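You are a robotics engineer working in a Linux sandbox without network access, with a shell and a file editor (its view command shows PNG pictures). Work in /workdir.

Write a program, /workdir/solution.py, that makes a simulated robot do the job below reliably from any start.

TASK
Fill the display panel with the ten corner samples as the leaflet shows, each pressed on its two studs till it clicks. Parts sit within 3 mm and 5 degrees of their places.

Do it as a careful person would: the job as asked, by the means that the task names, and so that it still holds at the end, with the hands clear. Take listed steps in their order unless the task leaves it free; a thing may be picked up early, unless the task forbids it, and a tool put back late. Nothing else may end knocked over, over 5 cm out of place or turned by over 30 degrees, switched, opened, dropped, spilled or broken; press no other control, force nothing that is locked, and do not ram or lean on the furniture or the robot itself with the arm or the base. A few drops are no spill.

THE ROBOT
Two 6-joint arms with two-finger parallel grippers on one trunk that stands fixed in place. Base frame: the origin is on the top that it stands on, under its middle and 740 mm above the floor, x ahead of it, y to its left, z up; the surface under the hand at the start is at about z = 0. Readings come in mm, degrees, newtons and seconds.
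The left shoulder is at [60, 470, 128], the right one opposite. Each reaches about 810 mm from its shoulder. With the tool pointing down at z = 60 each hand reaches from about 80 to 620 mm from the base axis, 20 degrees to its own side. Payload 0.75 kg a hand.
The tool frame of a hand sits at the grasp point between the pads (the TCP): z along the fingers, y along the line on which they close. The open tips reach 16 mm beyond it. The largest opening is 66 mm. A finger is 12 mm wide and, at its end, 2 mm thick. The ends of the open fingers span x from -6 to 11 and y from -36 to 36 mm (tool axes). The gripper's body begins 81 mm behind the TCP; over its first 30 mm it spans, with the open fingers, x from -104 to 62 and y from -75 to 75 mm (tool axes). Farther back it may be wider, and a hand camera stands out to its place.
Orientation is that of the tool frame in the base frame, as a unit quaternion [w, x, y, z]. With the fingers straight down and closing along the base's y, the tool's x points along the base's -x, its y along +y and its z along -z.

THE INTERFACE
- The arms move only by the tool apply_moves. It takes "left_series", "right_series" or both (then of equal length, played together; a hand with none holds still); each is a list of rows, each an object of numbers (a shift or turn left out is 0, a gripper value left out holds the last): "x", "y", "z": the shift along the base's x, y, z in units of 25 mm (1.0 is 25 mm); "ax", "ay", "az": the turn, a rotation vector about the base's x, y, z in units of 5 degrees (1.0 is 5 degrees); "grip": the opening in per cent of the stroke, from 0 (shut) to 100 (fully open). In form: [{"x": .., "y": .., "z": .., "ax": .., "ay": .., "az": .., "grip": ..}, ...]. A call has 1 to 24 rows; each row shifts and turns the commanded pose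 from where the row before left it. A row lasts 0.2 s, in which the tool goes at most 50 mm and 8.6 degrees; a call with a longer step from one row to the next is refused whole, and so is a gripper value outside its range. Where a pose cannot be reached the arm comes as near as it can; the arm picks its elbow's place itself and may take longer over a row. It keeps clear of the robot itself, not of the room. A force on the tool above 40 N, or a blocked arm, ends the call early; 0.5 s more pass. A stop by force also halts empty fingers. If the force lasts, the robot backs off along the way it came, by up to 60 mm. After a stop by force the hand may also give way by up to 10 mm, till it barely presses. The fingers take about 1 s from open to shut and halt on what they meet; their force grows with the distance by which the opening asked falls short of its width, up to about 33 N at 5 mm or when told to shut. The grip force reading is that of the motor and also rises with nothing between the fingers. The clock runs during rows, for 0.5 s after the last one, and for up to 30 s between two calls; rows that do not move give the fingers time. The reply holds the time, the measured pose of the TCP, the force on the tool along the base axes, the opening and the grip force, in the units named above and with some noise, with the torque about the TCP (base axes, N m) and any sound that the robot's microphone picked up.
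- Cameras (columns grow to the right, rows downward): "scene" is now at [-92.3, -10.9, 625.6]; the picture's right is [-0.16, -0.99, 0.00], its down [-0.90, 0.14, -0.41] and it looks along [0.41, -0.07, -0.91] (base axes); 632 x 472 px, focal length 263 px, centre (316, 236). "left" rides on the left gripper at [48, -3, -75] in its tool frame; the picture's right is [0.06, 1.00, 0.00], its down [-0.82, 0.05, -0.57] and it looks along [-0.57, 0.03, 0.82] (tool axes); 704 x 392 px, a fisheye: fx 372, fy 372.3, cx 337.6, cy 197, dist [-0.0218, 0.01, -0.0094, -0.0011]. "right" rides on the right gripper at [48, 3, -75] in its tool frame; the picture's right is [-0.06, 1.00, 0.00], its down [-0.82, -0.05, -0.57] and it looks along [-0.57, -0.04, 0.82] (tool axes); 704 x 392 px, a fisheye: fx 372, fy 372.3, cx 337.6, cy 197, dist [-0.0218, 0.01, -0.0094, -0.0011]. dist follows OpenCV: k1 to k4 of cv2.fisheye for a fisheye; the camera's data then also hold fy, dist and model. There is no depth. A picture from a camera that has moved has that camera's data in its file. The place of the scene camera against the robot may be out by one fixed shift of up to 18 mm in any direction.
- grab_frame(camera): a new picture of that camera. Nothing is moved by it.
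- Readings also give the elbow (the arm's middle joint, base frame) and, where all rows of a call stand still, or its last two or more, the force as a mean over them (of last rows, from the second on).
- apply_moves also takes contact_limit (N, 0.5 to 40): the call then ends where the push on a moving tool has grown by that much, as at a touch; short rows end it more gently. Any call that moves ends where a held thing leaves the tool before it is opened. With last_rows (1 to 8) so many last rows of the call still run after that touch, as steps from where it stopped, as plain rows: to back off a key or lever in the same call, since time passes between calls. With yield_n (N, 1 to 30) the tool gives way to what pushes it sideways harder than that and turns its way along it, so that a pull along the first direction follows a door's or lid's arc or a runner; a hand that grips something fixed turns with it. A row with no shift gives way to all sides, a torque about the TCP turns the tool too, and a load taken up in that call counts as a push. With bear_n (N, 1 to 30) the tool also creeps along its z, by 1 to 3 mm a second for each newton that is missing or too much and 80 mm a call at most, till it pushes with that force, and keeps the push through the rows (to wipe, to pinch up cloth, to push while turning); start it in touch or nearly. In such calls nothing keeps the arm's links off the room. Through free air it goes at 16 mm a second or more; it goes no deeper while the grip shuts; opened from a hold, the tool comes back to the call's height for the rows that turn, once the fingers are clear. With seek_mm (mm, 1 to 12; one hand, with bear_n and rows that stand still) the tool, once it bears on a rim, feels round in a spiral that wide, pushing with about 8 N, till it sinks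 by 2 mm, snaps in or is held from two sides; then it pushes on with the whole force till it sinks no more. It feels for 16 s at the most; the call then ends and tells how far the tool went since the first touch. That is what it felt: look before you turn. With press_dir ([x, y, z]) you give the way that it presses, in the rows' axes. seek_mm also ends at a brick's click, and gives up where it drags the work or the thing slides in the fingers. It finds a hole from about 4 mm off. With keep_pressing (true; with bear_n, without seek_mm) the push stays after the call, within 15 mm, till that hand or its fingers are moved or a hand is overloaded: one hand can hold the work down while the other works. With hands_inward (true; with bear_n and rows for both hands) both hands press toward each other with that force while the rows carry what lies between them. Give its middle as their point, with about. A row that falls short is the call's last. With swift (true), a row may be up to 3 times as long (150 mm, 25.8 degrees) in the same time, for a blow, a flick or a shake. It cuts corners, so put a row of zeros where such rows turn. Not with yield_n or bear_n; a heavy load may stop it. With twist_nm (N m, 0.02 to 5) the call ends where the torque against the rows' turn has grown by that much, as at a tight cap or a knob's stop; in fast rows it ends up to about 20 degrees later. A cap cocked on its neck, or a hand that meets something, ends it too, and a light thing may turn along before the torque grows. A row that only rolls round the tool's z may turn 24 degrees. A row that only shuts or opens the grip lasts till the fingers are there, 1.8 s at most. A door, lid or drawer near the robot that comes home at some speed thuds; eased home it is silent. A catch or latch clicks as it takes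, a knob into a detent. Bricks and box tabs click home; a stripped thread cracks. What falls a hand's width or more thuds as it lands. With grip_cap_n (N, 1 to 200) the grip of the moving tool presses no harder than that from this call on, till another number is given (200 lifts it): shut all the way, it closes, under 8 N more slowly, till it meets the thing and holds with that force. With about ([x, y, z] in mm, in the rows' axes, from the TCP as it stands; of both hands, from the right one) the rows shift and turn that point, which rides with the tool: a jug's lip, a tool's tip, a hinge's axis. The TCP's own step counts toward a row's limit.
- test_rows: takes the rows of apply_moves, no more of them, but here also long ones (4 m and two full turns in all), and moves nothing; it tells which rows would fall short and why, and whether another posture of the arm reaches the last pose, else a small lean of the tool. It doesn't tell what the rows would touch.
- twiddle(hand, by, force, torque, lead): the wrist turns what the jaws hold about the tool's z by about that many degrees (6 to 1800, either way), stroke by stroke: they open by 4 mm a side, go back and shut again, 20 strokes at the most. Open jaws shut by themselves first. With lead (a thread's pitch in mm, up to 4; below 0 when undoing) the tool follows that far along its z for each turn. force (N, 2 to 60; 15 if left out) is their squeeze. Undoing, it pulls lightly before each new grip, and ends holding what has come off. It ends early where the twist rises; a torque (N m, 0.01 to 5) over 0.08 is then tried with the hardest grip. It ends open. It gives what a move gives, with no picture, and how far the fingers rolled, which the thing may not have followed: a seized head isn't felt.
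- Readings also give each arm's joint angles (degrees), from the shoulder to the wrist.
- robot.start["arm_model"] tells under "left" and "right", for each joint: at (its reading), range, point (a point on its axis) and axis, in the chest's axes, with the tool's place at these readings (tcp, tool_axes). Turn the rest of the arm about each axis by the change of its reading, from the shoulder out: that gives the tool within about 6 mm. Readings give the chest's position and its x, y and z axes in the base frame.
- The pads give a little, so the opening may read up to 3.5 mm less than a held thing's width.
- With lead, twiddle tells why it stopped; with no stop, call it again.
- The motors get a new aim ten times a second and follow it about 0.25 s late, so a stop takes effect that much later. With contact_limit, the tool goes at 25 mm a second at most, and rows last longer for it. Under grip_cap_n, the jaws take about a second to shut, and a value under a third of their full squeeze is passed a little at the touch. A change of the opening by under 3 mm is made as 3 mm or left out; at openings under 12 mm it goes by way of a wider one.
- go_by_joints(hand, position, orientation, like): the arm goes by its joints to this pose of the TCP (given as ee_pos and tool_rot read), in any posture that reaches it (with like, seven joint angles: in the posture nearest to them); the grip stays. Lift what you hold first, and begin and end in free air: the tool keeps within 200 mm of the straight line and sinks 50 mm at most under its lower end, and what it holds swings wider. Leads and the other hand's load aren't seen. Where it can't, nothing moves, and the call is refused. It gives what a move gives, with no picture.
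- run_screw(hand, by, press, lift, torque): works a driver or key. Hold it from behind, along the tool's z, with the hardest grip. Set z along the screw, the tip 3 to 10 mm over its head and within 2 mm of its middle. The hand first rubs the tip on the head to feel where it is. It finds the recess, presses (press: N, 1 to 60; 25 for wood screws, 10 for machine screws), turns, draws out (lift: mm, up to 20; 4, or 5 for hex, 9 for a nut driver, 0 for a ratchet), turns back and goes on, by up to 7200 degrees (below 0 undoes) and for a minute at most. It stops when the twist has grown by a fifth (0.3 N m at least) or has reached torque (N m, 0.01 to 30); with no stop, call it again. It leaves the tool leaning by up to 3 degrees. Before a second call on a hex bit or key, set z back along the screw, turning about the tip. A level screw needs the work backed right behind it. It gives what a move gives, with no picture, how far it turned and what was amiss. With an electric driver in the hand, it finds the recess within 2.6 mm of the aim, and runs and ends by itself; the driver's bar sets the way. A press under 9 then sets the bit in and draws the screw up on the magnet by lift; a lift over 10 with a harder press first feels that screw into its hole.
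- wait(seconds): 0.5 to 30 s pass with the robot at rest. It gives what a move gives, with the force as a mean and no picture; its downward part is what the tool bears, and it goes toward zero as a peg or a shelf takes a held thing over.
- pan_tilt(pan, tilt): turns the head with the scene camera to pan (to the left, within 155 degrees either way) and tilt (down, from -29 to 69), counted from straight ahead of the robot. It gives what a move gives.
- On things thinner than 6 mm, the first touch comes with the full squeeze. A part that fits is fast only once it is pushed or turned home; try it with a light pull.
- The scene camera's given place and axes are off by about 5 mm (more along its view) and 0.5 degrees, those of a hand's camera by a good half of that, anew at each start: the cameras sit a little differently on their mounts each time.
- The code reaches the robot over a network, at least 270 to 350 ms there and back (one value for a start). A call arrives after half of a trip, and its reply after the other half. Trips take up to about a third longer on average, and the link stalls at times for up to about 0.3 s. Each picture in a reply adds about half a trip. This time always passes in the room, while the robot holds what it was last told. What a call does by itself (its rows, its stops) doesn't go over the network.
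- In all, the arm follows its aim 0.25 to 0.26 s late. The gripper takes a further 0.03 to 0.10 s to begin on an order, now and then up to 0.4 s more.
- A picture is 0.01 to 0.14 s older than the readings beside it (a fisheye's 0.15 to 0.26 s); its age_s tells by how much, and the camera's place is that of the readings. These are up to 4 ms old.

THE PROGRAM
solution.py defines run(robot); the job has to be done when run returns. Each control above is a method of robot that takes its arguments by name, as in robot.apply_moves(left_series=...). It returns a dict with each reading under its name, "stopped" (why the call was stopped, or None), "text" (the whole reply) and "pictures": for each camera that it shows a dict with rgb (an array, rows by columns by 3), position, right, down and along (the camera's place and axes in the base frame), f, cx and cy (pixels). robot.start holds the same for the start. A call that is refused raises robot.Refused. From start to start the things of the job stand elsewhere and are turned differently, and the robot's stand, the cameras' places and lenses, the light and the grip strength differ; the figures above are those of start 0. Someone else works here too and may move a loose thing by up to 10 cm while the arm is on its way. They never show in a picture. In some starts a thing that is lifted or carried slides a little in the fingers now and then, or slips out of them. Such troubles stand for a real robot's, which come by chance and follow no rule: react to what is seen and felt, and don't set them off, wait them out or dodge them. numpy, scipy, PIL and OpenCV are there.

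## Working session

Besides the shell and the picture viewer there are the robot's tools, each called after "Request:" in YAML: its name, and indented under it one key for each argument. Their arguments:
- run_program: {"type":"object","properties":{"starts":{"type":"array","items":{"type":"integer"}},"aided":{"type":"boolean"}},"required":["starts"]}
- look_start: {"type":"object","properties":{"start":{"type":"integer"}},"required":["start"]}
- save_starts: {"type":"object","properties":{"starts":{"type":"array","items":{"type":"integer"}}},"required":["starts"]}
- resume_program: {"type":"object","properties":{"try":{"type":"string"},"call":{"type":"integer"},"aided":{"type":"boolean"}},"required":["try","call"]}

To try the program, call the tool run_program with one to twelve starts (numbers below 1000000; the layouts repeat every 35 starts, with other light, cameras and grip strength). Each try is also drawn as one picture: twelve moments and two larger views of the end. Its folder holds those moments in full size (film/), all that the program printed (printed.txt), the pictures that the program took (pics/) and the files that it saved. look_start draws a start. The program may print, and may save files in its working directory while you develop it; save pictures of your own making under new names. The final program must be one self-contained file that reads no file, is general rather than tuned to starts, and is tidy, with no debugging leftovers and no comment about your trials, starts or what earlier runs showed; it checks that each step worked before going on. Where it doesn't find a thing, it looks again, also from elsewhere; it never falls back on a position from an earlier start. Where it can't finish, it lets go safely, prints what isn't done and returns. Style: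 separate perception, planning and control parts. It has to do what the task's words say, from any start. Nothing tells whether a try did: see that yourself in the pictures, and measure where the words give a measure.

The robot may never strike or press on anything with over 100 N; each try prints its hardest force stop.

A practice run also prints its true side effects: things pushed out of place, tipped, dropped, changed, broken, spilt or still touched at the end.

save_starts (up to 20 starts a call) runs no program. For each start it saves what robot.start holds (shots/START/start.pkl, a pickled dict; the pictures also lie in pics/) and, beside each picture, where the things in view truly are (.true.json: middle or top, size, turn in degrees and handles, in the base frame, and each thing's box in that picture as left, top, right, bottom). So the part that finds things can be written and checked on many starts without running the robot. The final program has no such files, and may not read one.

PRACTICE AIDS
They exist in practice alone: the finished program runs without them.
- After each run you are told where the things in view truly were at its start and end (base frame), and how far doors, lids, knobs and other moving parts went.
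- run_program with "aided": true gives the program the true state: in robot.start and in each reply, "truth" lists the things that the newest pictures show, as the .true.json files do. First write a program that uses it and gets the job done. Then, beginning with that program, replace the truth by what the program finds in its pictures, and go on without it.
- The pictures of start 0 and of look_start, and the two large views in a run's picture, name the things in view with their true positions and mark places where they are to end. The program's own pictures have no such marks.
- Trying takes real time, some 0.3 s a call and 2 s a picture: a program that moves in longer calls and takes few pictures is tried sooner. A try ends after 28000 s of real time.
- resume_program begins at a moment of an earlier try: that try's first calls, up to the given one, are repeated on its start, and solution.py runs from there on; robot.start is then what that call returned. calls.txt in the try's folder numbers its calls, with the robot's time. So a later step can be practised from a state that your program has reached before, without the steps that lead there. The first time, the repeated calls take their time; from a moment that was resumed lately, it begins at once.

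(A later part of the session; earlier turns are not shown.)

Request:
run_program:
  starts: [3,8]
  aided: true

```text
start 3: the program ran to its end; ended at 2116 s after 905 calls; force stops 1, the hardest at 49 N; side effects: none; picture: runs/033_start3/film.png
truly, at the start (base frame, mm): gold corner sample middle [438.0, 362.0, 19.0], turned -166.0 degrees; black corner sample middle [464.0, 210.0, 18.0], turned -89.0 degrees; red corner sample middle [358.0, -240.0, 18.0], turned -77.0 degrees; white corner sample middle [358.0, 210.0, 18.0], turned -91.0 degrees; green corner sample middle [224.0, -223.0, 18.0], turned 100.0 degrees; blue corner sample middle [243.0, -379.0, 19.0], turned -11.0 degrees; silver corner sample middle [445.0, -451.0, 17.0], turned 50.0 degrees; brown corner sample middle [224.0, 202.0, 19.0], turned 103.0 degrees; pink corner sample middle [246.0, 341.0, 18.0], turned 65.0 degrees; orange corner sample middle [463.0, -240.0, 18.0], turned -76.0 degrees; display panel middle [357.0, -15.0, 20.0], turned -90.0 degrees; sample job board middle [357.0, -15.0, 5.0], turned -90.0 degrees; leaflet middle [641.0, -29.0, 133.0], turned -91.0 degrees
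truly, at the end (base frame, mm): gold corner sample middle [449.0, 49.0, 35.0], turned -90.0 degrees; black corner sample middle [400.0, 49.0, 34.0], turned -90.0 degrees; red corner sample middle [350.0, 48.0, 34.0], turned -90.0 degrees; white corner sample middle [299.0, 48.0, 34.0], turned -90.0 degrees; green corner sample middle [250.0, 48.0, 34.0], turned -90.0 degrees; blue corner sample middle [450.0, -79.0, 35.0], turned -90.0 degrees; silver corner sample middle [400.0, -79.0, 34.0], turned -90.0 degrees; brown corner sample middle [349.0, -79.0, 35.0], turned -90.0 degrees; pink corner sample middle [301.0, -80.0, 34.0], turned -90.0 degrees; orange corner sample middle [250.0, -80.0, 34.0], turned -90.0 degrees; yellow shirt middle [424.0, 509.0, 36.0], its own corners (two of the hem, then the upper outer ends) [[319.0, 494.0, 6.0], [407.0, 469.0, 6.0], [493.0, 448.0, 12.0], [353.0, 565.0, 5.0]], the middle of its top edge [525.0, 559.0, 12.0], 21% lying open; shirt tray middle [422.0, 505.0, 45.0], turned -90.0 degrees; display panel middle [356.0, -15.0, 20.0], turned -90.0 degrees; sample job board middle [357.0, -15.0, 5.0], turned -90.0 degrees
The blue sample: staged.
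The gold sample: staged.
The gold sample: the fingers don't get down beside it.
The gold sample: it isn't seen in the fingers.
The silver sample: staged.
The silver sample: no grasp reaches it.
The black sample: staged.
The black sample: it has swung in the fingers.
The brown sample: staged.
The red sample: staged.
The pink sample: staged.
The white sample: staged.
The orange sample: staged.
The green sample: staged.
All ten samples have clicked onto the panel.

start 8: the program ran to its end; ended at 2232 s after 966 calls; force stops 0; side effects: none; picture: runs/033_start8/film.png
truly, at the start (base frame, mm): gold corner sample middle [495.0, 343.0, 19.0], turned 69.0 degrees; black corner sample middle [464.0, 210.0, 18.0], turned -89.0 degrees; red corner sample middle [358.0, -240.0, 18.0], turned -77.0 degrees; white corner sample middle [373.0, 246.0, 18.0], turned 92.0 degrees; green corner sample middle [221.0, -222.0, 18.0], turned 98.0 degrees; blue corner sample middle [247.0, -449.0, 18.0], turned 83.0 degrees; silver corner sample middle [465.0, -431.0, 18.0], turned -49.0 degrees; brown corner sample middle [212.0, 204.0, 19.0], turned 6.0 degrees; pink corner sample middle [259.0, 344.0, 18.0], turned -105.0 degrees; orange corner sample middle [463.0, -240.0, 18.0], turned -76.0 degrees; display panel middle [357.0, -15.0, 20.0], turned -90.0 degrees; sample job board middle [357.0, -15.0, 5.0], turned -90.0 degrees; leaflet middle [647.0, -1.0, 133.0], turned -90.0 degrees; yellow shirt middle [424.0, 509.0, 36.0], its own corners (two of the hem, then the upper outer ends) [[319.0, 494.0, 6.0], [408.0, 469.0, 6.0], [493.0, 448.0, 12.0], [353.0, 565.0, 5.0]], the middle of its top edge [525.0, 559.0, 12.0], 21% lying open; shirt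 tray middle [422.0, 505.0, 45.0], turned -90.0 degrees
truly, at the end (base frame, mm): gold corner sample middle [449.0, 50.0, 35.0], turned -90.0 degrees; black corner sample middle [400.0, 50.0, 34.0], turned -90.0 degrees; red corner sample middle [350.0, 51.0, 34.0], turned -90.0 degrees; white corner sample middle [299.0, 51.0, 34.0], turned -91.0 degrees; green corner sample middle [250.0, 51.0, 34.0], turned -91.0 degrees; blue corner sample middle [449.0, -78.0, 35.0], turned -90.0 degrees; silver corner sample middle [400.0, -78.0, 34.0], turned -90.0 degrees; brown corner sample middle [348.0, -77.0, 35.0], turned -90.0 degrees; pink corner sample middle [300.0, -77.0, 34.0], turned -90.0 degrees; orange corner sample middle [249.0, -77.0, 34.0], turned -90.0 degrees; yellow shirt middle [424.0, 509.0, 36.0], its own corners (two of the hem, then the upper outer ends) [[319.0, 494.0, 6.0], [408.0, 469.0, 6.0], [493.0, 448.0, 12.0], [353.0, 565.0, 5.0]], the middle of its top edge [525.0, 559.0, 12.0], 21% lying open; shirt tray middle [422.0, 505.0, 45.0], turned -90.0 degrees; display panel middle [356.0, -13.0, 20.0], turned -90.0 degrees; sample job board middle [357.0, -15.0, 5.0], turned -90.0 degrees
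The blue sample: staged.
The gold sample: staged.
The gold sample: the left arm is at the end of its reach.
The silver sample: staged.
The black sample: staged.
The black sample: it has swung in the fingers.
The brown sample: staged.
The red sample: staged.
The pink sample: staged.
The white sample: staged.
The orange sample: staged.
The green sample: staged.
All ten samples have clicked onto the panel.
```

```bash
cd /workdir && grep -n -E "meeting|offered|turned over|SETBACK|!.*(force|stop|reach)|FLIPPED|EXC" runs/033_start3/trace.txt | cut -c1-230 | head -130
```

```text
11: 31    71   meeting right [ 45.4  15.6 118.7 126.7  61.8 -17.8] left [ -42.2   20.4  111.2 -122.2   60.2   98.1] [10.5 36.  21.5] 0
13: 36    87   offered [ 0.7  1.1 -0.2  0.2 -1.4  0.4]
15: 40    99   offered [-0.5 -0.4 -0.2  0.  -0.2  0. ]
16: 46   119   turned over blue ([323.0, -6.0, 182.0], 179.0, 89, [143.0, 221.0]) gap [10.4 38.1  5.4] w 20.4
18: 52   135   FLIPPED blue ([355.0, 312.0, 19.0], 135.0, 180, [9.0, 28.0])
19: 52   135 SETBACK in mount staged
24: 67   162   meeting left [-52.6   4.6 111.8 -87.6  25.2 118.1] right [ 41.5  20.6 112.9 123.1  63.6 -76.1] [36.  10.5 21.5] 0
26: 71   175   offered [-0.7 -0.7 -2.4  0.3  0.8  0.5]
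28: 73   186   offered [ 0.9 -0.6  0.1  0.6 -0.2  0.2]
29: 80   210   turned over blue ([320.0, -4.0, 191.0], 180.0, 90, [137.0, 244.0]) gap [35.5 10.2  2.9] w 20.0
44:119   288   meeting left [ -46.1   15.6  118.2 -127.    58.6    2.1] right [ 41.2  20.7 110.9 121.9  63.7 -94.8] [38.  11.5 21.5] 0
46:124   304   offered [-7.3 -6.5 -3.1  0.6  0.5 -0.7]
48:127   314   offered [ 0.1  0.6 -0.5  0.6 -0.6  0. ]
49:133   332   turned over gold ([325.0, 0.0, 180.0], 0.0, 88, [141.0, 220.0]) gap [39.2 10.9  4.5] w 22.4
51:139   346   FLIPPED gold ([294.0, -268.0, 19.0], 90.0, 180, [9.0, 29.0])
52:139   346 SETBACK in mount staged
57:153   371   meeting right [ 53.9   6.  121.5 141.4  34.3 -25.3] left [ -42.    20.2  111.3 -122.    59.9   97.9] [11.5 38.  21.5] 0
59:158   386   offered [  3.2  17.  -25.1  24.7   0.3  -0.3]
61:162   400   offered [ 45.5  24.1 -19.1  12.3  -6.2   0. ]
62:170   427 SETBACK in turn_over the fingers don't get down beside it
63:172   431   meeting right [ 54.1   6.  121.5 142.   34.1 -25.7] left [ -42.    20.2  111.3 -122.    59.9   97.9] [11.5 38.  21.5] 0
65:174   437 SETBACK in turn_over it isn't seen in the fingers
66:179   452    ! apply_moves stopped in row 4 (right hand): the force on the tool passed its limit at 49 N (the readings are from after the  
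71:192   468   meeting right [ 53.9   6.  121.5 141.4  34.4 -25.3] left [ -42.    20.2  111.3 -122.    59.9   97.9] [11.5 38.  21.5] 0
74:198   484   offered [  2.7  12.6 -16.3  13.9   5.4  -0.6]
76:201   494   offered [ -0.5  -1.4  17.4 -13.7  -7.1  -0. ]
77:207   515   turned over gold ([325.0, -1.0, 192.0], 2.0, 87, [151.0, 232.0]) gap [11.4 36.4  4. ] w 22.4
92:250   587   meeting right [ 39.1  19.1 109.5 110.1  62.5 -76.6] left [ -51.5    6.   117.2 -117.    30.5  157.7] [39.6  9.5 22.6] 20
95:256   605   offered [ 1.9  0.7 -0.8  0.  -1.5  0.4]
97:258   614   offered [-0.8 -0.9 -0.4 -0.4  0.8  0.1]
98:264   633   turned over silver ([325.0, -6.0, 185.0], 179.0, 85, [138.0, 232.0]) gap [34.8  9.6  7.7] w 18.4
100:271   653   FLIPPED silver ([324.0, 309.0, 18.0], 90.0, 180, [9.0, 26.0])
101:271   653 SETBACK in mount staged
103:275   661 SETBACK in choose_grasp no grasp reaches it
108:285   680   meeting left [ -54.6    8.4  122.8 -149.1   36.2 -144.6] right [  41.    19.8  111.3  121.5   63.4 -114.3] [34.   9.5 21.5] 0
110:290   696   offered [-3.7 -2.2 -2.1 -1.1  0.7 -0.5]
112:292   703   offered [ 0.9  0.2  0.7  0.5 -0.1  0.2]
113:299   724   turned over silver ([323.0, -2.0, 179.0], 179.0, 91, [132.0, 225.0]) gap [32.4  8.8  3.3] w 18.0
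123:328   774   meeting left [ -42.2   21.1  110.7 -121.8   60.5   88.4] right [ 52.5   4.5 120.1 128.3  31.8  -3.7] [ 9.  47.6 22.6] 20
125:333   789   offered [-2.5 -2.7 -4.1  1.  -0.2  0. ]
127:337   802   offered [-1.3 -1.5 -0.2  0.1 -0.1 -0.2]
128:343   822   turned over black ([323.0, -4.0, 182.0], 0.0, 89, [145.0, 220.0]) gap [ 8.3 41.6  7.3] w 17.2
130:349   836   FLIPPED black ([289.0, -270.0, 18.0], 90.0, 180, [9.0, 27.0])
131:349   836 SETBACK in mount staged
136:368   867 SETBACK in take it has swung in the fingers
141:383   892   meeting right [ 56.7   3.9 121.  150.5  22.7 147.8] left [ -42.    20.7  111.  -122.3   60.7   98.6] [ 9.  33.  21.5] 0
143:388   906   offered [ 1.6  0.9 -1.   0.7 -1.1  0.4]
145:391   914   offered [-0.1  0.1  0.2 -0.3  0.1 -0. ]
146:398   935   turned over black ([327.0, -6.0, 186.0], -1.0, 91, [148.0, 224.0]) gap [ 8.8 32.1  4.6] w 17.2
157:424   976   meeting left [ -55.5    8.1  121.9 -150.8   34.7 -143.7] right [  40.8   19.3  111.4  121.3   62.6 -113.8] [38.  11.5 21.5] 0
159:429   993   offered [ 1.   0.8 -1.1  0.3  0.6  0.1]
161:431  1001   offered [ 0.9  0.4  0.3  0.2 -0.2  0.1]
162:438  1022   turned over brown ([326.0, -6.0, 183.0], 0.0, 89, [134.0, 231.0]) gap [38.3 10.7  2.5] w 22.0
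164:444  1036   FLIPPED brown ([325.0, -340.0, 19.0], 90.0, 180, [9.0, 29.0])
165:444  1036 SETBACK in mount staged
170:458  1062   meeting right [ 40.9  20.7 111.6 122.   63.6 -85.4] left [ -51.7    6.3  116.1 -116.5   30.6  157. ] [43.6 11.5 22.6] 20
172:464  1078   offered [-3.1 -2.2  0.1 -1.2  0.2  0.6]
174:466  1087   offered [-0.7 -0.5 -0.3  0.5 -0.8 -0. ]
175:472  1107   turned over brown ([328.0, -8.0, 185.0], -2.0, 91, [138.0, 233.0]) gap [39.5 11.8  5.9] w 22.0
185:503  1162   meeting right [ 48.1  10.  121.3 131.1  48.  160. ] left [ -42.    20.8  110.4 -122.2   60.8   98.4] [10.  35.  21.5] 0
187:508  1177   offered [-0.5 -1.9 -0.9 -0.7 -0.6  0.6]
189:512  1187   offered [-0.8 -0.9 -0.3  0.8 -0.9 -0. ]
190:519  1210   turned over red ([329.0, -10.0, 189.0], -179.0, 90, [150.0, 228.0]) gap [ 9.8 35.2  5.8] w 19.2
192:525  1224   FLIPPED red ([291.0, 206.0, 18.0], 90.0, 180, [9.0, 27.0])
193:525  1224 SETBACK in mount staged
198:539  1250   meeting left [ -42.    20.3  110.  -121.5   60.1  107.9] right [ 48.5  11.6 121.9 135.9  50.7 145.9] [10.  37.9 22.3] 10
200:545  1268   offered [-0.9 -0.4 -4.3  3.4 -3.4 -0.1]
202:548  1275   offered [ 0.6  0.5  0.2 -2.1  3.3  0.4]
203:554  1292   turned over red ([329.0, -6.0, 187.0], 179.0, 91, [139.0, 234.0]) gap [10.8 35.3  4.4] w 19.2
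208:565  1327    ! apply_moves stopped in row 6 (right hand): it sank and bears again, or is held from two sides; the commanded pose is now t  
217:587  1363   meeting left [ -49.5   13.   120.4 -136.6   49.2 -152.2] right [  40.9   19.8  111.6  121.6   63.2 -114.5] [33.   9.  21.5] 0
219:592  1382   offered [ 0.4  0.7  0.9 -0.6  0.9  0.1]
221:595  1391   offered [ 0.8 -0.1 -0.1  0.7 -0.5  0.2]
222:602  1414   turned over pink ([328.0, -3.0, 185.0], -1.0, 89, [139.0, 232.0]) gap [34.8  8.2  2.8] w 17.2
224:608  1427   FLIPPED pink ([361.0, -234.0, 18.0], 90.0, 180, [9.0, 26.0])
225:608  1427 SETBACK in mount staged
230:622  1454   meeting right [  40.8   19.4  111.2  121.    62.8 -123.3] left [ -49.6   13.9  120.9 -139.3   50.7 -139.7] [35.9  9.  22.3] 10
232:627  1470   offered [ 0.1 -0.4  3.7  1.3  0.8  0.3]
234:629  1477   offered [ 0.6  0.3 -1.9 -2.3 -0.6 -0.2]
235:636  1496   turned over pink ([325.0, -1.0, 182.0], -1.0, 90, [129.0, 235.0]) gap [32.3  9.4  6.3] w 16.8
246:665  1548   meeting left [ -42.1   20.   110.3 -122.3   59.8  107.9] right [ 44.5  17.2 117.7 126.8  63.  150.3] [11.  37.  21.5] 0
249:671  1566   offered [-0.2  0.4 -1.3  0.9 -0.5  0. ]
251:674  1577   offered [ 0.9  1.2 -0.5 -0.2  0.3  0.1]
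252:680  1596   turned over white ([329.0, -4.0, 181.0], 2.0, 92, [132.0, 229.0]) gap [11.9 34.6  4.7] w 21.2
254:686  1611   FLIPPED white ([360.0, -234.0, 18.0], 90.0, 180, [9.0, 27.0])
255:686  1611 SETBACK in mount staged
260:702  1639   meeting right [ 44.8  16.7 117.4 126.4  62.4 161. ] left [ -41.9   20.7  110.2 -121.9   60.8   98.1] [11.  37.  21.5] 0
262:707  1654   offered [-0.   0.   1.6 -0.4 -0.   0.5]
264:710  1665   offered [-1.1 -1.2 -0.5  0.3 -0.7 -0.1]
265:717  1688   turned over white ([325.0, -7.0, 182.0], -1.0, 90, [142.0, 222.0]) gap [10.6 35.9  5.9] w 20.8
277:751  1762   meeting right [  41.1   18.6  111.2  121.3   61.3 -123.1] left [ -49.9   13.6  121.2 -139.5   50.3 -139.6] [38.9 10.5 22.3] 10
279:756  1778   offered [ 0.4  1.8  1.6 -0.2 -0.5  0. ]
281:759  1788   offered [ 0.5  0.6 -0.2  0.1  0.4  0. ]
282:767  1809   turned over orange ([324.0, -4.0, 183.0], 179.0, 90, [129.0, 238.0]) gap [36.8 10.8  5.7] w 20.4
284:773  1823   FLIPPED orange ([359.0, 241.0, 18.0], 90.0, 180, [9.0, 27.0])
285:773  1823 SETBACK in mount staged
290:789  1851   meeting left [ -49.9   12.5  120.7 -136.5   48.5 -152.2] right [  40.8   19.7  111.2  121.5   63.1 -114. ] [36.  10.5 21.5] 0
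292:794  1866   offered [-3.9 -0.5 -0.9  0.4  0.6  0. ]
294:798  1874   offered [-0.9 -0.7 -0.3  0.2 -0.5 -0.1]
295:806  1896   turned over orange ([326.0, -1.0, 180.0], -179.0, 92, [132.0, 228.0]) gap [36.9  9.8  3.7] w 20.4
305:832  1935   meeting right [ 48.4  11.  120.3 131.   48.5 160.4] left [ -40.    20.3  104.3 -105.2   59.1   84.5] [10.  37.9 22.3] 10
307:837  1952   offered [ 1.3  0.9  1.1 -1.2 -0.1  0.3]
309:841  1962   offered [ 1.3  0.7 -0.7  1.3 -0.9  0. ]
310:848  1983   turned over green ([325.0, -6.0, 174.0], 179.0, 89, [135.0, 213.0]) gap [ 9.7 33.   7.3] w 19.2
312:854  1996   FLIPPED green ([361.0, 205.0, 18.0], 90.0, 180, [9.0, 27.0])
313:854  1996 SETBACK in mount staged
318:871  2027   meeting left [ -40.2   18.9  104.9 -104.8   57.    93.6] right [ 48.7  12.  121.6 135.9  50.9 146. ] [10.  37.9 22.3] 10
320:876  2042   offered [-0.2  0.2 -1.   0.4 -0.1  0.4]
322:879  2051   offered [ 0.9  1.2 -0.5  0.3 -0.5  0.1]
323:885  2069   turned over green ([326.0, -2.0, 181.0], 179.0, 90, [133.0, 228.0]) gap [10.8 33.5  3.9] w 19.2
```

View /workdir/runs/033_start3/film.png

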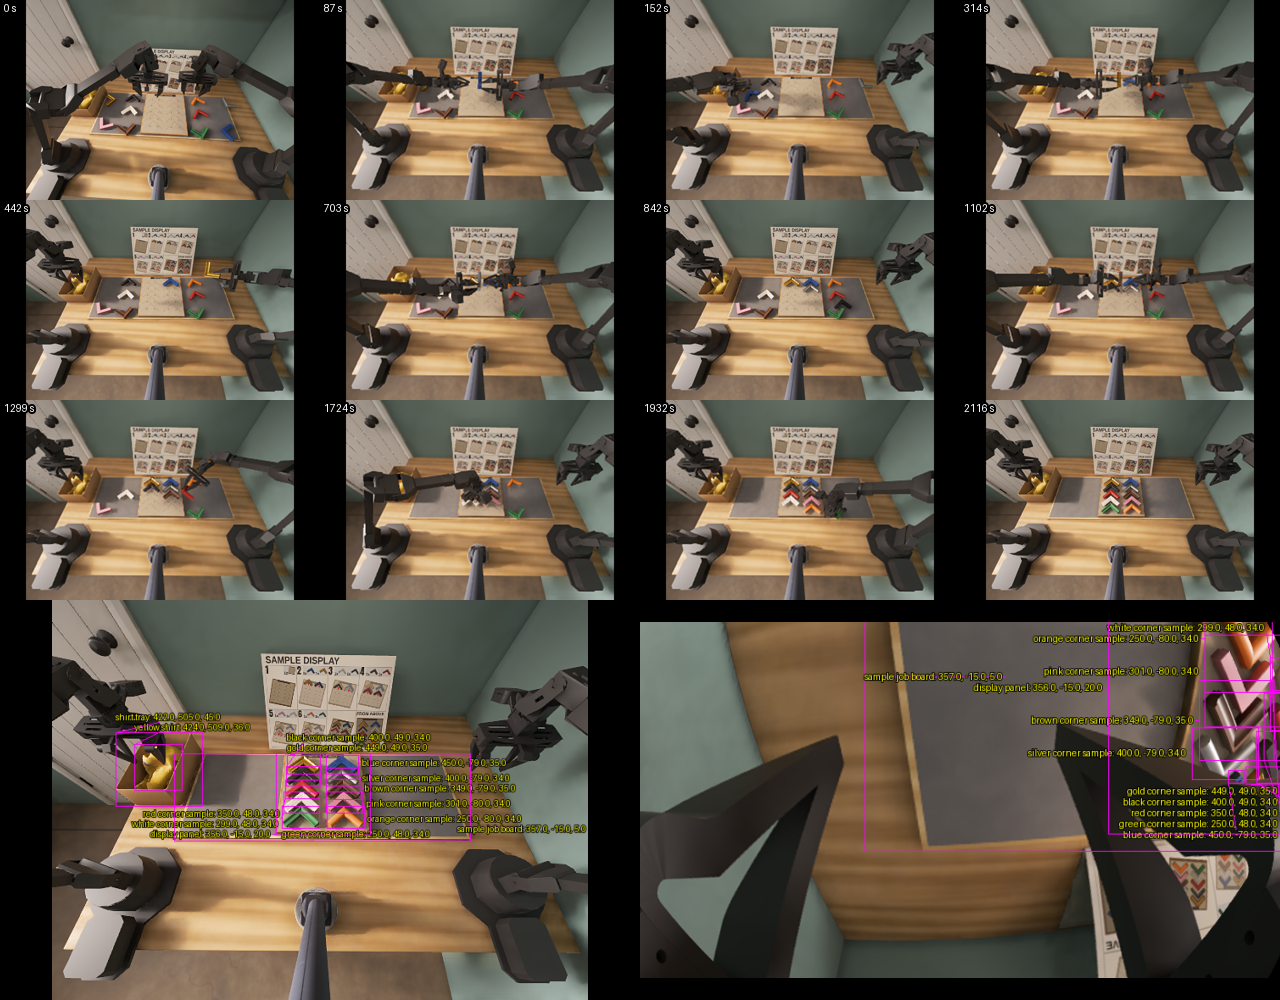

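```bash
cd /workdir && sed -n 52,80p runs/033_start3/trace.txt | cut -c1-260; tail -2 runs/033_start3/trace.txt runs/033_start8/trace.txt; grep -n -E "offered|SETBACK" runs/033_start8/trace.txt | cut -c1-120 | awk '{printf "%s | ", $0} END {print ""}' | sed 's/  */ /g' | cut -c1-3500; cat tmp/v6.py tmp/v8.py
```

```text
139   346 SETBACK in mount staged
144   356 survey [] [364.8 -13.    0.7]
145   356 == gold right at [ 304.2 -265.4   19.   135.8    0. ] hold [11.5 47.6 22.6] lean 20 flipped True UPSIDE
147   363   lying gold True 0.99 134 moved [ 1.7  5.5 -4.1  1.2  0.2  0.2] z,tilt [4.9 1.2] ([294.0, -268.0, 19.0], 90.0, 180, [9.0, 29.0])
153   371   took gap [11.  40.8  7.2] w 22.4
153   371   meeting right [ 53.9   6.  121.5 141.4  34.3 -25.3] left [ -42.    20.2  111.3 -122.    59.9   97.9] [11.5 38.  21.5] 0
158   386   tumbled gold True 0.77 152 at [ 29.9  43.6 -15.1  -0.2  24.7] ([324.0, -5.0, 188.0], -1.0, 90, [148.0, 228.0])
158   386   offered [  3.2  17.  -25.1  24.7   0.3  -0.3]
162   400   tumbled gold True 0.78 102 at [72.1 50.8 -9.1 -0.6 13.7] ([325.0, -5.0, 188.0], -2.0, 90, [148.0, 228.0])
162   400   offered [ 45.5  24.1 -19.1  12.3  -6.2   0. ]
170   427 SETBACK in turn_over the fingers don't get down beside it
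172   431   meeting right [ 54.1   6.  121.5 142.   34.1 -25.7] left [ -42.    20.2  111.3 -122.    59.9   97.9] [11.5 38.  21.5] 0
174   437   held False 0.56 84 slid [-3.4  2.2  9.6 -0.  37.8 -0.5]
174   437 SETBACK in turn_over it isn't seen in the fingers
179   452    ! apply_moves stopped in row 4 (right hand): the force on the tool passed its limit at 49 N (the readings are from after the  
183   458   put down
184   458 == gold right at [ 338.7 -335.9   19.   135.7    0. ] hold [11.5 47.6 22.6] lean 20 flipped True UPSIDE
186   460   lying gold True 0.99 173 moved [ 3.8 21.8 -3.8  1.  -0.1 -1.8] z,tilt [5.2 1. ] ([315.0, -349.0, 19.0], 88.0, 180, [9.0, 29.0])
192   468   took gap [10.9 41.2  7.2] w 22.4
192   468   meeting right [ 53.9   6.  121.5 141.4  34.4 -25.3] left [ -42.    20.2  111.3 -122.    59.9   97.9] [11.5 38.  21.5] 0
195   477   held True 1.0 114 slid [-0.5  0.   0.4  0.1  4.4 -0.1]
198   484   tumbled gold True 0.74 160 at [29.4 39.2 -6.3  0.1 14.9] ([322.0, -1.0, 192.0], 2.0, 87, [151.0, 232.0])
198   484   offered [  2.7  12.6 -16.3  13.9   5.4  -0.6]
201   494   tumbled gold True 0.96 232 at [26.2 25.3 27.4  0.8 15.4] ([323.0, -1.0, 192.0], 2.0, 87, [151.0, 232.0])
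201   494   offered [ -0.5  -1.4  17.4 -13.7  -7.1  -0. ]
207   515   turned over gold ([325.0, -1.0, 192.0], 2.0, 87, [151.0, 232.0]) gap [11.4 36.4  4. ] w 22.4
213   529   put down
214   529 == gold left at [322.9 313.4  19.  135.6   0. ] hold [42.  11.5 21.5] lean 0 flipped True 
216   534   lying gold True 0.97 234 moved [ 0.9 -0.4  0.3  0.3 -0.4 -0.4] z,tilt [9.3 0.5] ([318.0, 312.0, 19.0], -90.0, 0, [9.0, 29.0])
13: 37 88 offered [-1.9 1.3 1.8 -0.1 -0.2 1.2] | 15: 40 99 offered [-0.6 -0.4 0.1 0. -0.1 0. ] | 19: 55 145 SETBACK in mount staged | 26: 79 196 offered [ 1.8 0.9 -9.1 3.6 -7. 2.4] | 28: 82 210 offered [-0.6 1.7 8.4 -3.8 6.7 -0.7] | 55:150 351 offered [-2.3 -0.8 -3. -0.2 0.8 1.1] | 57:154 363 offered [ 0.2 0.1 -0.4 0.1 -0.1 -0. ] | 61:166 398 SETBACK in mount staged | 68:187 446 offered [ 0.5 1.8 0.6 -0.5 0.9 0.8] | 70:191 458 offered [ 0.7 0.8 0.6 -0.1 0. -0. ] | 84:233 552 SETBACK in mount the left arm is at the end of its reach | 100:289 648 offered [-3. -1.4 0.9 -1.7 0.5 1.4] | 102:291 657 offered [-0.5 -0.3 -0.4 0.3 0.4 0.1] | 106:303 691 SETBACK in mount staged | 122:328 766 offered [-0.8 1.6 -1.9 -0.1 0.2 1.1] | 124:330 772 offered [ 0.2 -0.5 0.7 0.2 -0.1 0.1] | 137:372 861 offered [ 0.9 0.7 -3.6 0.6 0.1 1.3] | 139:375 871 offered [ 0.4 -0.2 -0.1 -0.2 -0.4 -0.2] | 143:388 906 SETBACK in mount staged | 148:409 942 SETBACK in take it has swung in the fingers | 157:433 991 offered [ -1.3 5.6 -16.1 12.7 -5.5 0.1] | 159:437 1000 offered [ 1.8 -2.5 17.4 -12.7 5.2 1.1] | 172:478 1083 offered [-0. 2.4 -1.2 -0.3 0.5 1.2] | 174:480 1090 offered [-0.4 -0.7 -0.6 0.6 -0.5 0. ] | 178:494 1128 SETBACK in mount staged | 185:513 1171 offered [ -4. -6.6 -15.8 -2.6 2.5 1.5] | 187:517 1182 offered [-1.7 0.7 17.3 2.3 -2.3 -0.1] | 204:575 1315 offered [-1.4 -3.6 0.8 -0.5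 0.4 1.6] | 206:578 1324 offered [-0.6 -0.7 0.1 -0.4 0.4 0.1] | 210:592 1362 SETBACK in mount staged | 217:611 1404 offered [ 1.7 2.3 -1.2 -3. 2.5 1.5] | 219:614 1412 offered [ 1.4 0.6 -0.6 0.9 -0.8 0. ] | 235:656 1516 offered [-2.1 0.2 1.4 -1.7 1.9 1.2] | 237:659 1525 offered [-0.2 -0.6 0.3 0.3 -0.2 0.1] | 241:672 1561 SETBACK in mount staged | 248:693 1607 offered [-2.5 -2.2 3.6 -2.4 1.6 1.5] | 250:697 1616 offered [-0.7 -0.7 0. 0.1 0.3 0.2] | 263:738 1710 offered [-3.6 -0. -0.2 -1. 0.8 1.2] | 265:741 1719 offered [ 0.6 -0.2 -0.2 -0. 0.1 0. ] | 269:755 1754 SETBACK in mount staged | 276:776 1797 offered [ 0. -1.3 2.2 -1.5 1.4 1.4] | 278:779 1808 offered [-0.4 -1.4 -0.5 -0.1 -0.1 0.2] | 291:822 1900 offered [-1.9 -1. 2.5 -1.2 1. 1.6] | 293:825 1908 offered [-0.2 0.3 0.2 -0.4 0. -0.1] | 297:839 1943 SETBACK in mount staged | 304:861 1986 offered [-3.2 0.2 0.2 -1.1 1.2 1.2] | 306:863 1991 offered [-0.6 -0.9 0.3 0.1 -0.1 -0. ] | 320:902 2068 offered [-1. -2.5 1.6 -0.6 -0.3 1.4] | 322:904 2076 offered [ 0.3 -0.7 0.1 -0.3 0.8 0.2] | 326:918 2112 SETBACK in mount staged | 333:936 2153 offered [ 1.5 3.4 -6.8 6.1 1.4 1.7] | 335:939 2165 offered [ 0.7 0.4 6.2 -6.8 -0.5 0.1] | 
# overlay of lying/held fits: run:index ...; green = agreed, red = not
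exec(open('/workdir/dev/lib.py').read())
ims=[]; cache={}
for a in sys.argv[1:]:
    run,i=a.split(':'); i=int(i)
    if run not in cache: cache={run:runlog(run)}
    L=cache[run]; n,k,r=L[i]; side=list(r['pictures'])[0]
    p=Picture(r['pictures'][side]); p.clear=k['clear'].astype(np.float32); m=MOULDINGS[k['name']]; m=m.reverse if k.get('reverse') else m
    v=SampleView(p,m); v.keep_best([k['placed']],lambda _:np.eye(6)*.01); f=v.fit; z=3
    im=cv2.resize(p.rgb,None,fx=z,fy=z,interpolation=cv2.INTER_CUBIC); raw=im.copy()
    px=p.project(transform(f.placed,f.points))
    for q,o in zip(px,f.agreed): cv2.circle(im,tuple(np.round(((q+.5)*z-.5)*16).astype(int)),20,(0,160,0) if o else (255,0,0),-1,cv2.LINE_AA,4)
    lo=np.maximum(px.min(0)-12,0).astype(int)*z; hi=(px.max(0)+12).astype(int)*z
    ims+=[x[lo[1]:hi[1],lo[0]:hi[0]] for x in (raw,im)]; print(a,round(f.support,2))
save('a.png',tile(ims,2))
# raw pictures: run:index ...
exec(open('/workdir/dev/lib.py').read())
ims=[]; cache={}
for a in sys.argv[1:]:
    run,i=a.split(':'); i=int(i)
    if run not in cache: cache={run:runlog(run)}
    n,k,r=cache[run][i]; side=list(r['pictures'])[0]; im=r['pictures'][side]['rgb']
    ims.append(im)
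save('a.png',tile(ims,2))tail: option used in invalid context -- 2
```

```bash
cd /workdir && cat dev/lib.py | head -75; OMP_NUM_THREADS=1 timeout 200 python tmp/v8.py 033_start3:156 033_start3:158 033_start3:162 033_start3:174 033_start3:198 033_start3:201; tail -n 1 runs/033_start3/trace.txt; tail -n 1 runs/033_start8/trace.txt
```

```text
"""Development loader: the program's parts, joined, plus helpers."""
import pickle, glob, json, os, time, sys
ORDER=['a_geometry','b_picture','b_sample','b_panel','b_survey','c_planning','d_control','e_job']
STROKE=66.0
for _n in ORDER:
    _p=f'/workdir/src/{_n}.py'
    if os.path.exists(_p): exec(compile(open(_p).read(),_p,'exec'))
np.set_printoptions(precision=2,suppress=True,linewidth=220)
def readpose(r,h):
    w,x,y,z=r[h+'_tool_rot']; return frame(Rotation.from_quat([x,y,z,w]).as_matrix(),r[h+'_ee_pos'])
def newcal(st):
    L={h:Linkage(st['arm_model'][h],np.array(st['chest position'])) for h in('left','right')}
    return Calibration(L,{h:invert(readpose(st,h))@Picture(st['pictures'][h]).camera for h in L})
def save(n,rgb): cv2.imwrite('/workdir/tmp/'+n,np.ascontiguousarray(rgb[...,::-1]))
def tile(ims,cols):
    h=max(i.shape[0] for i in ims); w=max(i.shape[1] for i in ims); M=np.zeros((-(-len(ims)//cols)*h,cols*w,3),np.uint8)
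    for k,i in enumerate(ims): r,c=divmod(k,cols); M[r*h:r*h+i.shape[0],c*w:c*w+i.shape[1]]=i
    return M
def down(yaw,lean=0): return pose(turn=(0,0,yaw))@pose(turn=(0,180-lean,0))
class Spy:
    """Wraps the robot: logs every call and its reply."""
    def __init__(s,robot):
        s.robot=robot; s.start=robot.start; s.Refused=robot.Refused; s.log=[('start',{},robot.start)]; s.last=robot.start; s.note=None
    def __getattr__(s,n):
        f=getattr(s.robot,n)
        def g(**k):
            r=f(**k); s.log.append((n,dict(k,note=s.note),r)); s.note=None
            if 'left_ee_pos' in r: s.last=r
            return r
        return g
    def save(s): pickle.dump(s.log,open('log.pkl','wb'))
    def truth(s,n):
        for _,_,r in s.log[::-1]:
            for t in r.get('truth',[]):
                if t['name'].startswith(n): return t
def truepose(t):
    a=t['yaw']+90
    return flat_pose(*t['centre'][:2],t['foot_top_z'][0],a)@flat_pose(t['size'][1]/2,0,0,135)
def crude(pic):
    pic.clear[:]=cv2.erode((cv2.medianBlur(pic.rgb,9).max(2)>55).astype(np.uint8),np.ones((9,9))); return pic
def runlog(n): return pickle.load(open((glob.glob(f'/workdir/runs/{n}/log.pkl') or glob.glob(f'/workdir/runs/{n}*/log.pkl'))[0],'rb'))
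def shot(s):
    st=pickle.load(open(f'/workdir/shots/{s}/start.pkl','rb')); j=json.load(open(f'/workdir/shots/{s}/pics/000_scene.true.json'))
    return st,[v for v in j.values() if isinstance(v,list)][0]
def overlay(p,m,placed,z=2,crop=True,gamma=.7,col=(0,255,0)):
    im=cv2.resize((255*(p.rgb/255.)**gamma).astype(np.uint8),None,fx=z,fy=z,interpolation=cv2.INTER_CUBIC)
    pts,t,w=m.edges(invert(placed)[:3,3],2.5); px=p.project(transform(placed,pts)); ok=p.shows(transform(placed,pts))
    for q,ww,o in zip(px,w,ok):
        cv2.circle(im,tuple(np.round(((q+.5)*z-.5)*16).astype(int)),14,(90,90,90) if not o else col if ww>.7 else (255,0,255),-1,cv2.LINE_AA,4)
    if crop:
        a=np.maximum(px.min(0)-15,0).astype(int)*z; b=(px.max(0)+15).astype(int)*z; im=im[a[1]:b[1],a[0]:b[0]]
    return im
def panel_overlay(im,p,placed,z=2):
    for P,c in((MARKS[:,0],(0,255,255)),(STUDS,(255,0,0)),(BORDER[:,0],(255,255,0))):
        Q=transform(placed,P); ok=p.shows(Q)
        for q in p.project(Q)[ok]: cv2.circle(im,tuple(np.round(((q+.5)*z-.5)*16).astype(int)),18,c,-1,cv2.LINE_AA,4)
    return im
def restore(L,i):
    """Calibration, samples and planner as they stood after call i."""
    s=L[i][1]['snap']; c=newcal(L[0][2]); c.state=s['state'].copy(); c.covariance=s['cov'].copy(); c.last_joints=dict(s['last'])
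    S=[Sample(*x) for x in LEAFLET]
    for a,(p,q) in zip(S,s['samples']): a.place,a.seated=p,q
    P=Planner(c,S); P.board=s['board']; return c,{x.name:x for x in S},P
def lastread(L,i,side):
    while side+'_ee_pos' not in L[i][2]: i-=1
    return L[i][2]
def truthat(L,i,n):
    while True:
        for t in L[i][2].get('truth',[]):
            if t['name'].startswith(n): return t
        i-=1
905  2116 end real 3864
966  2232 end real 4043
```

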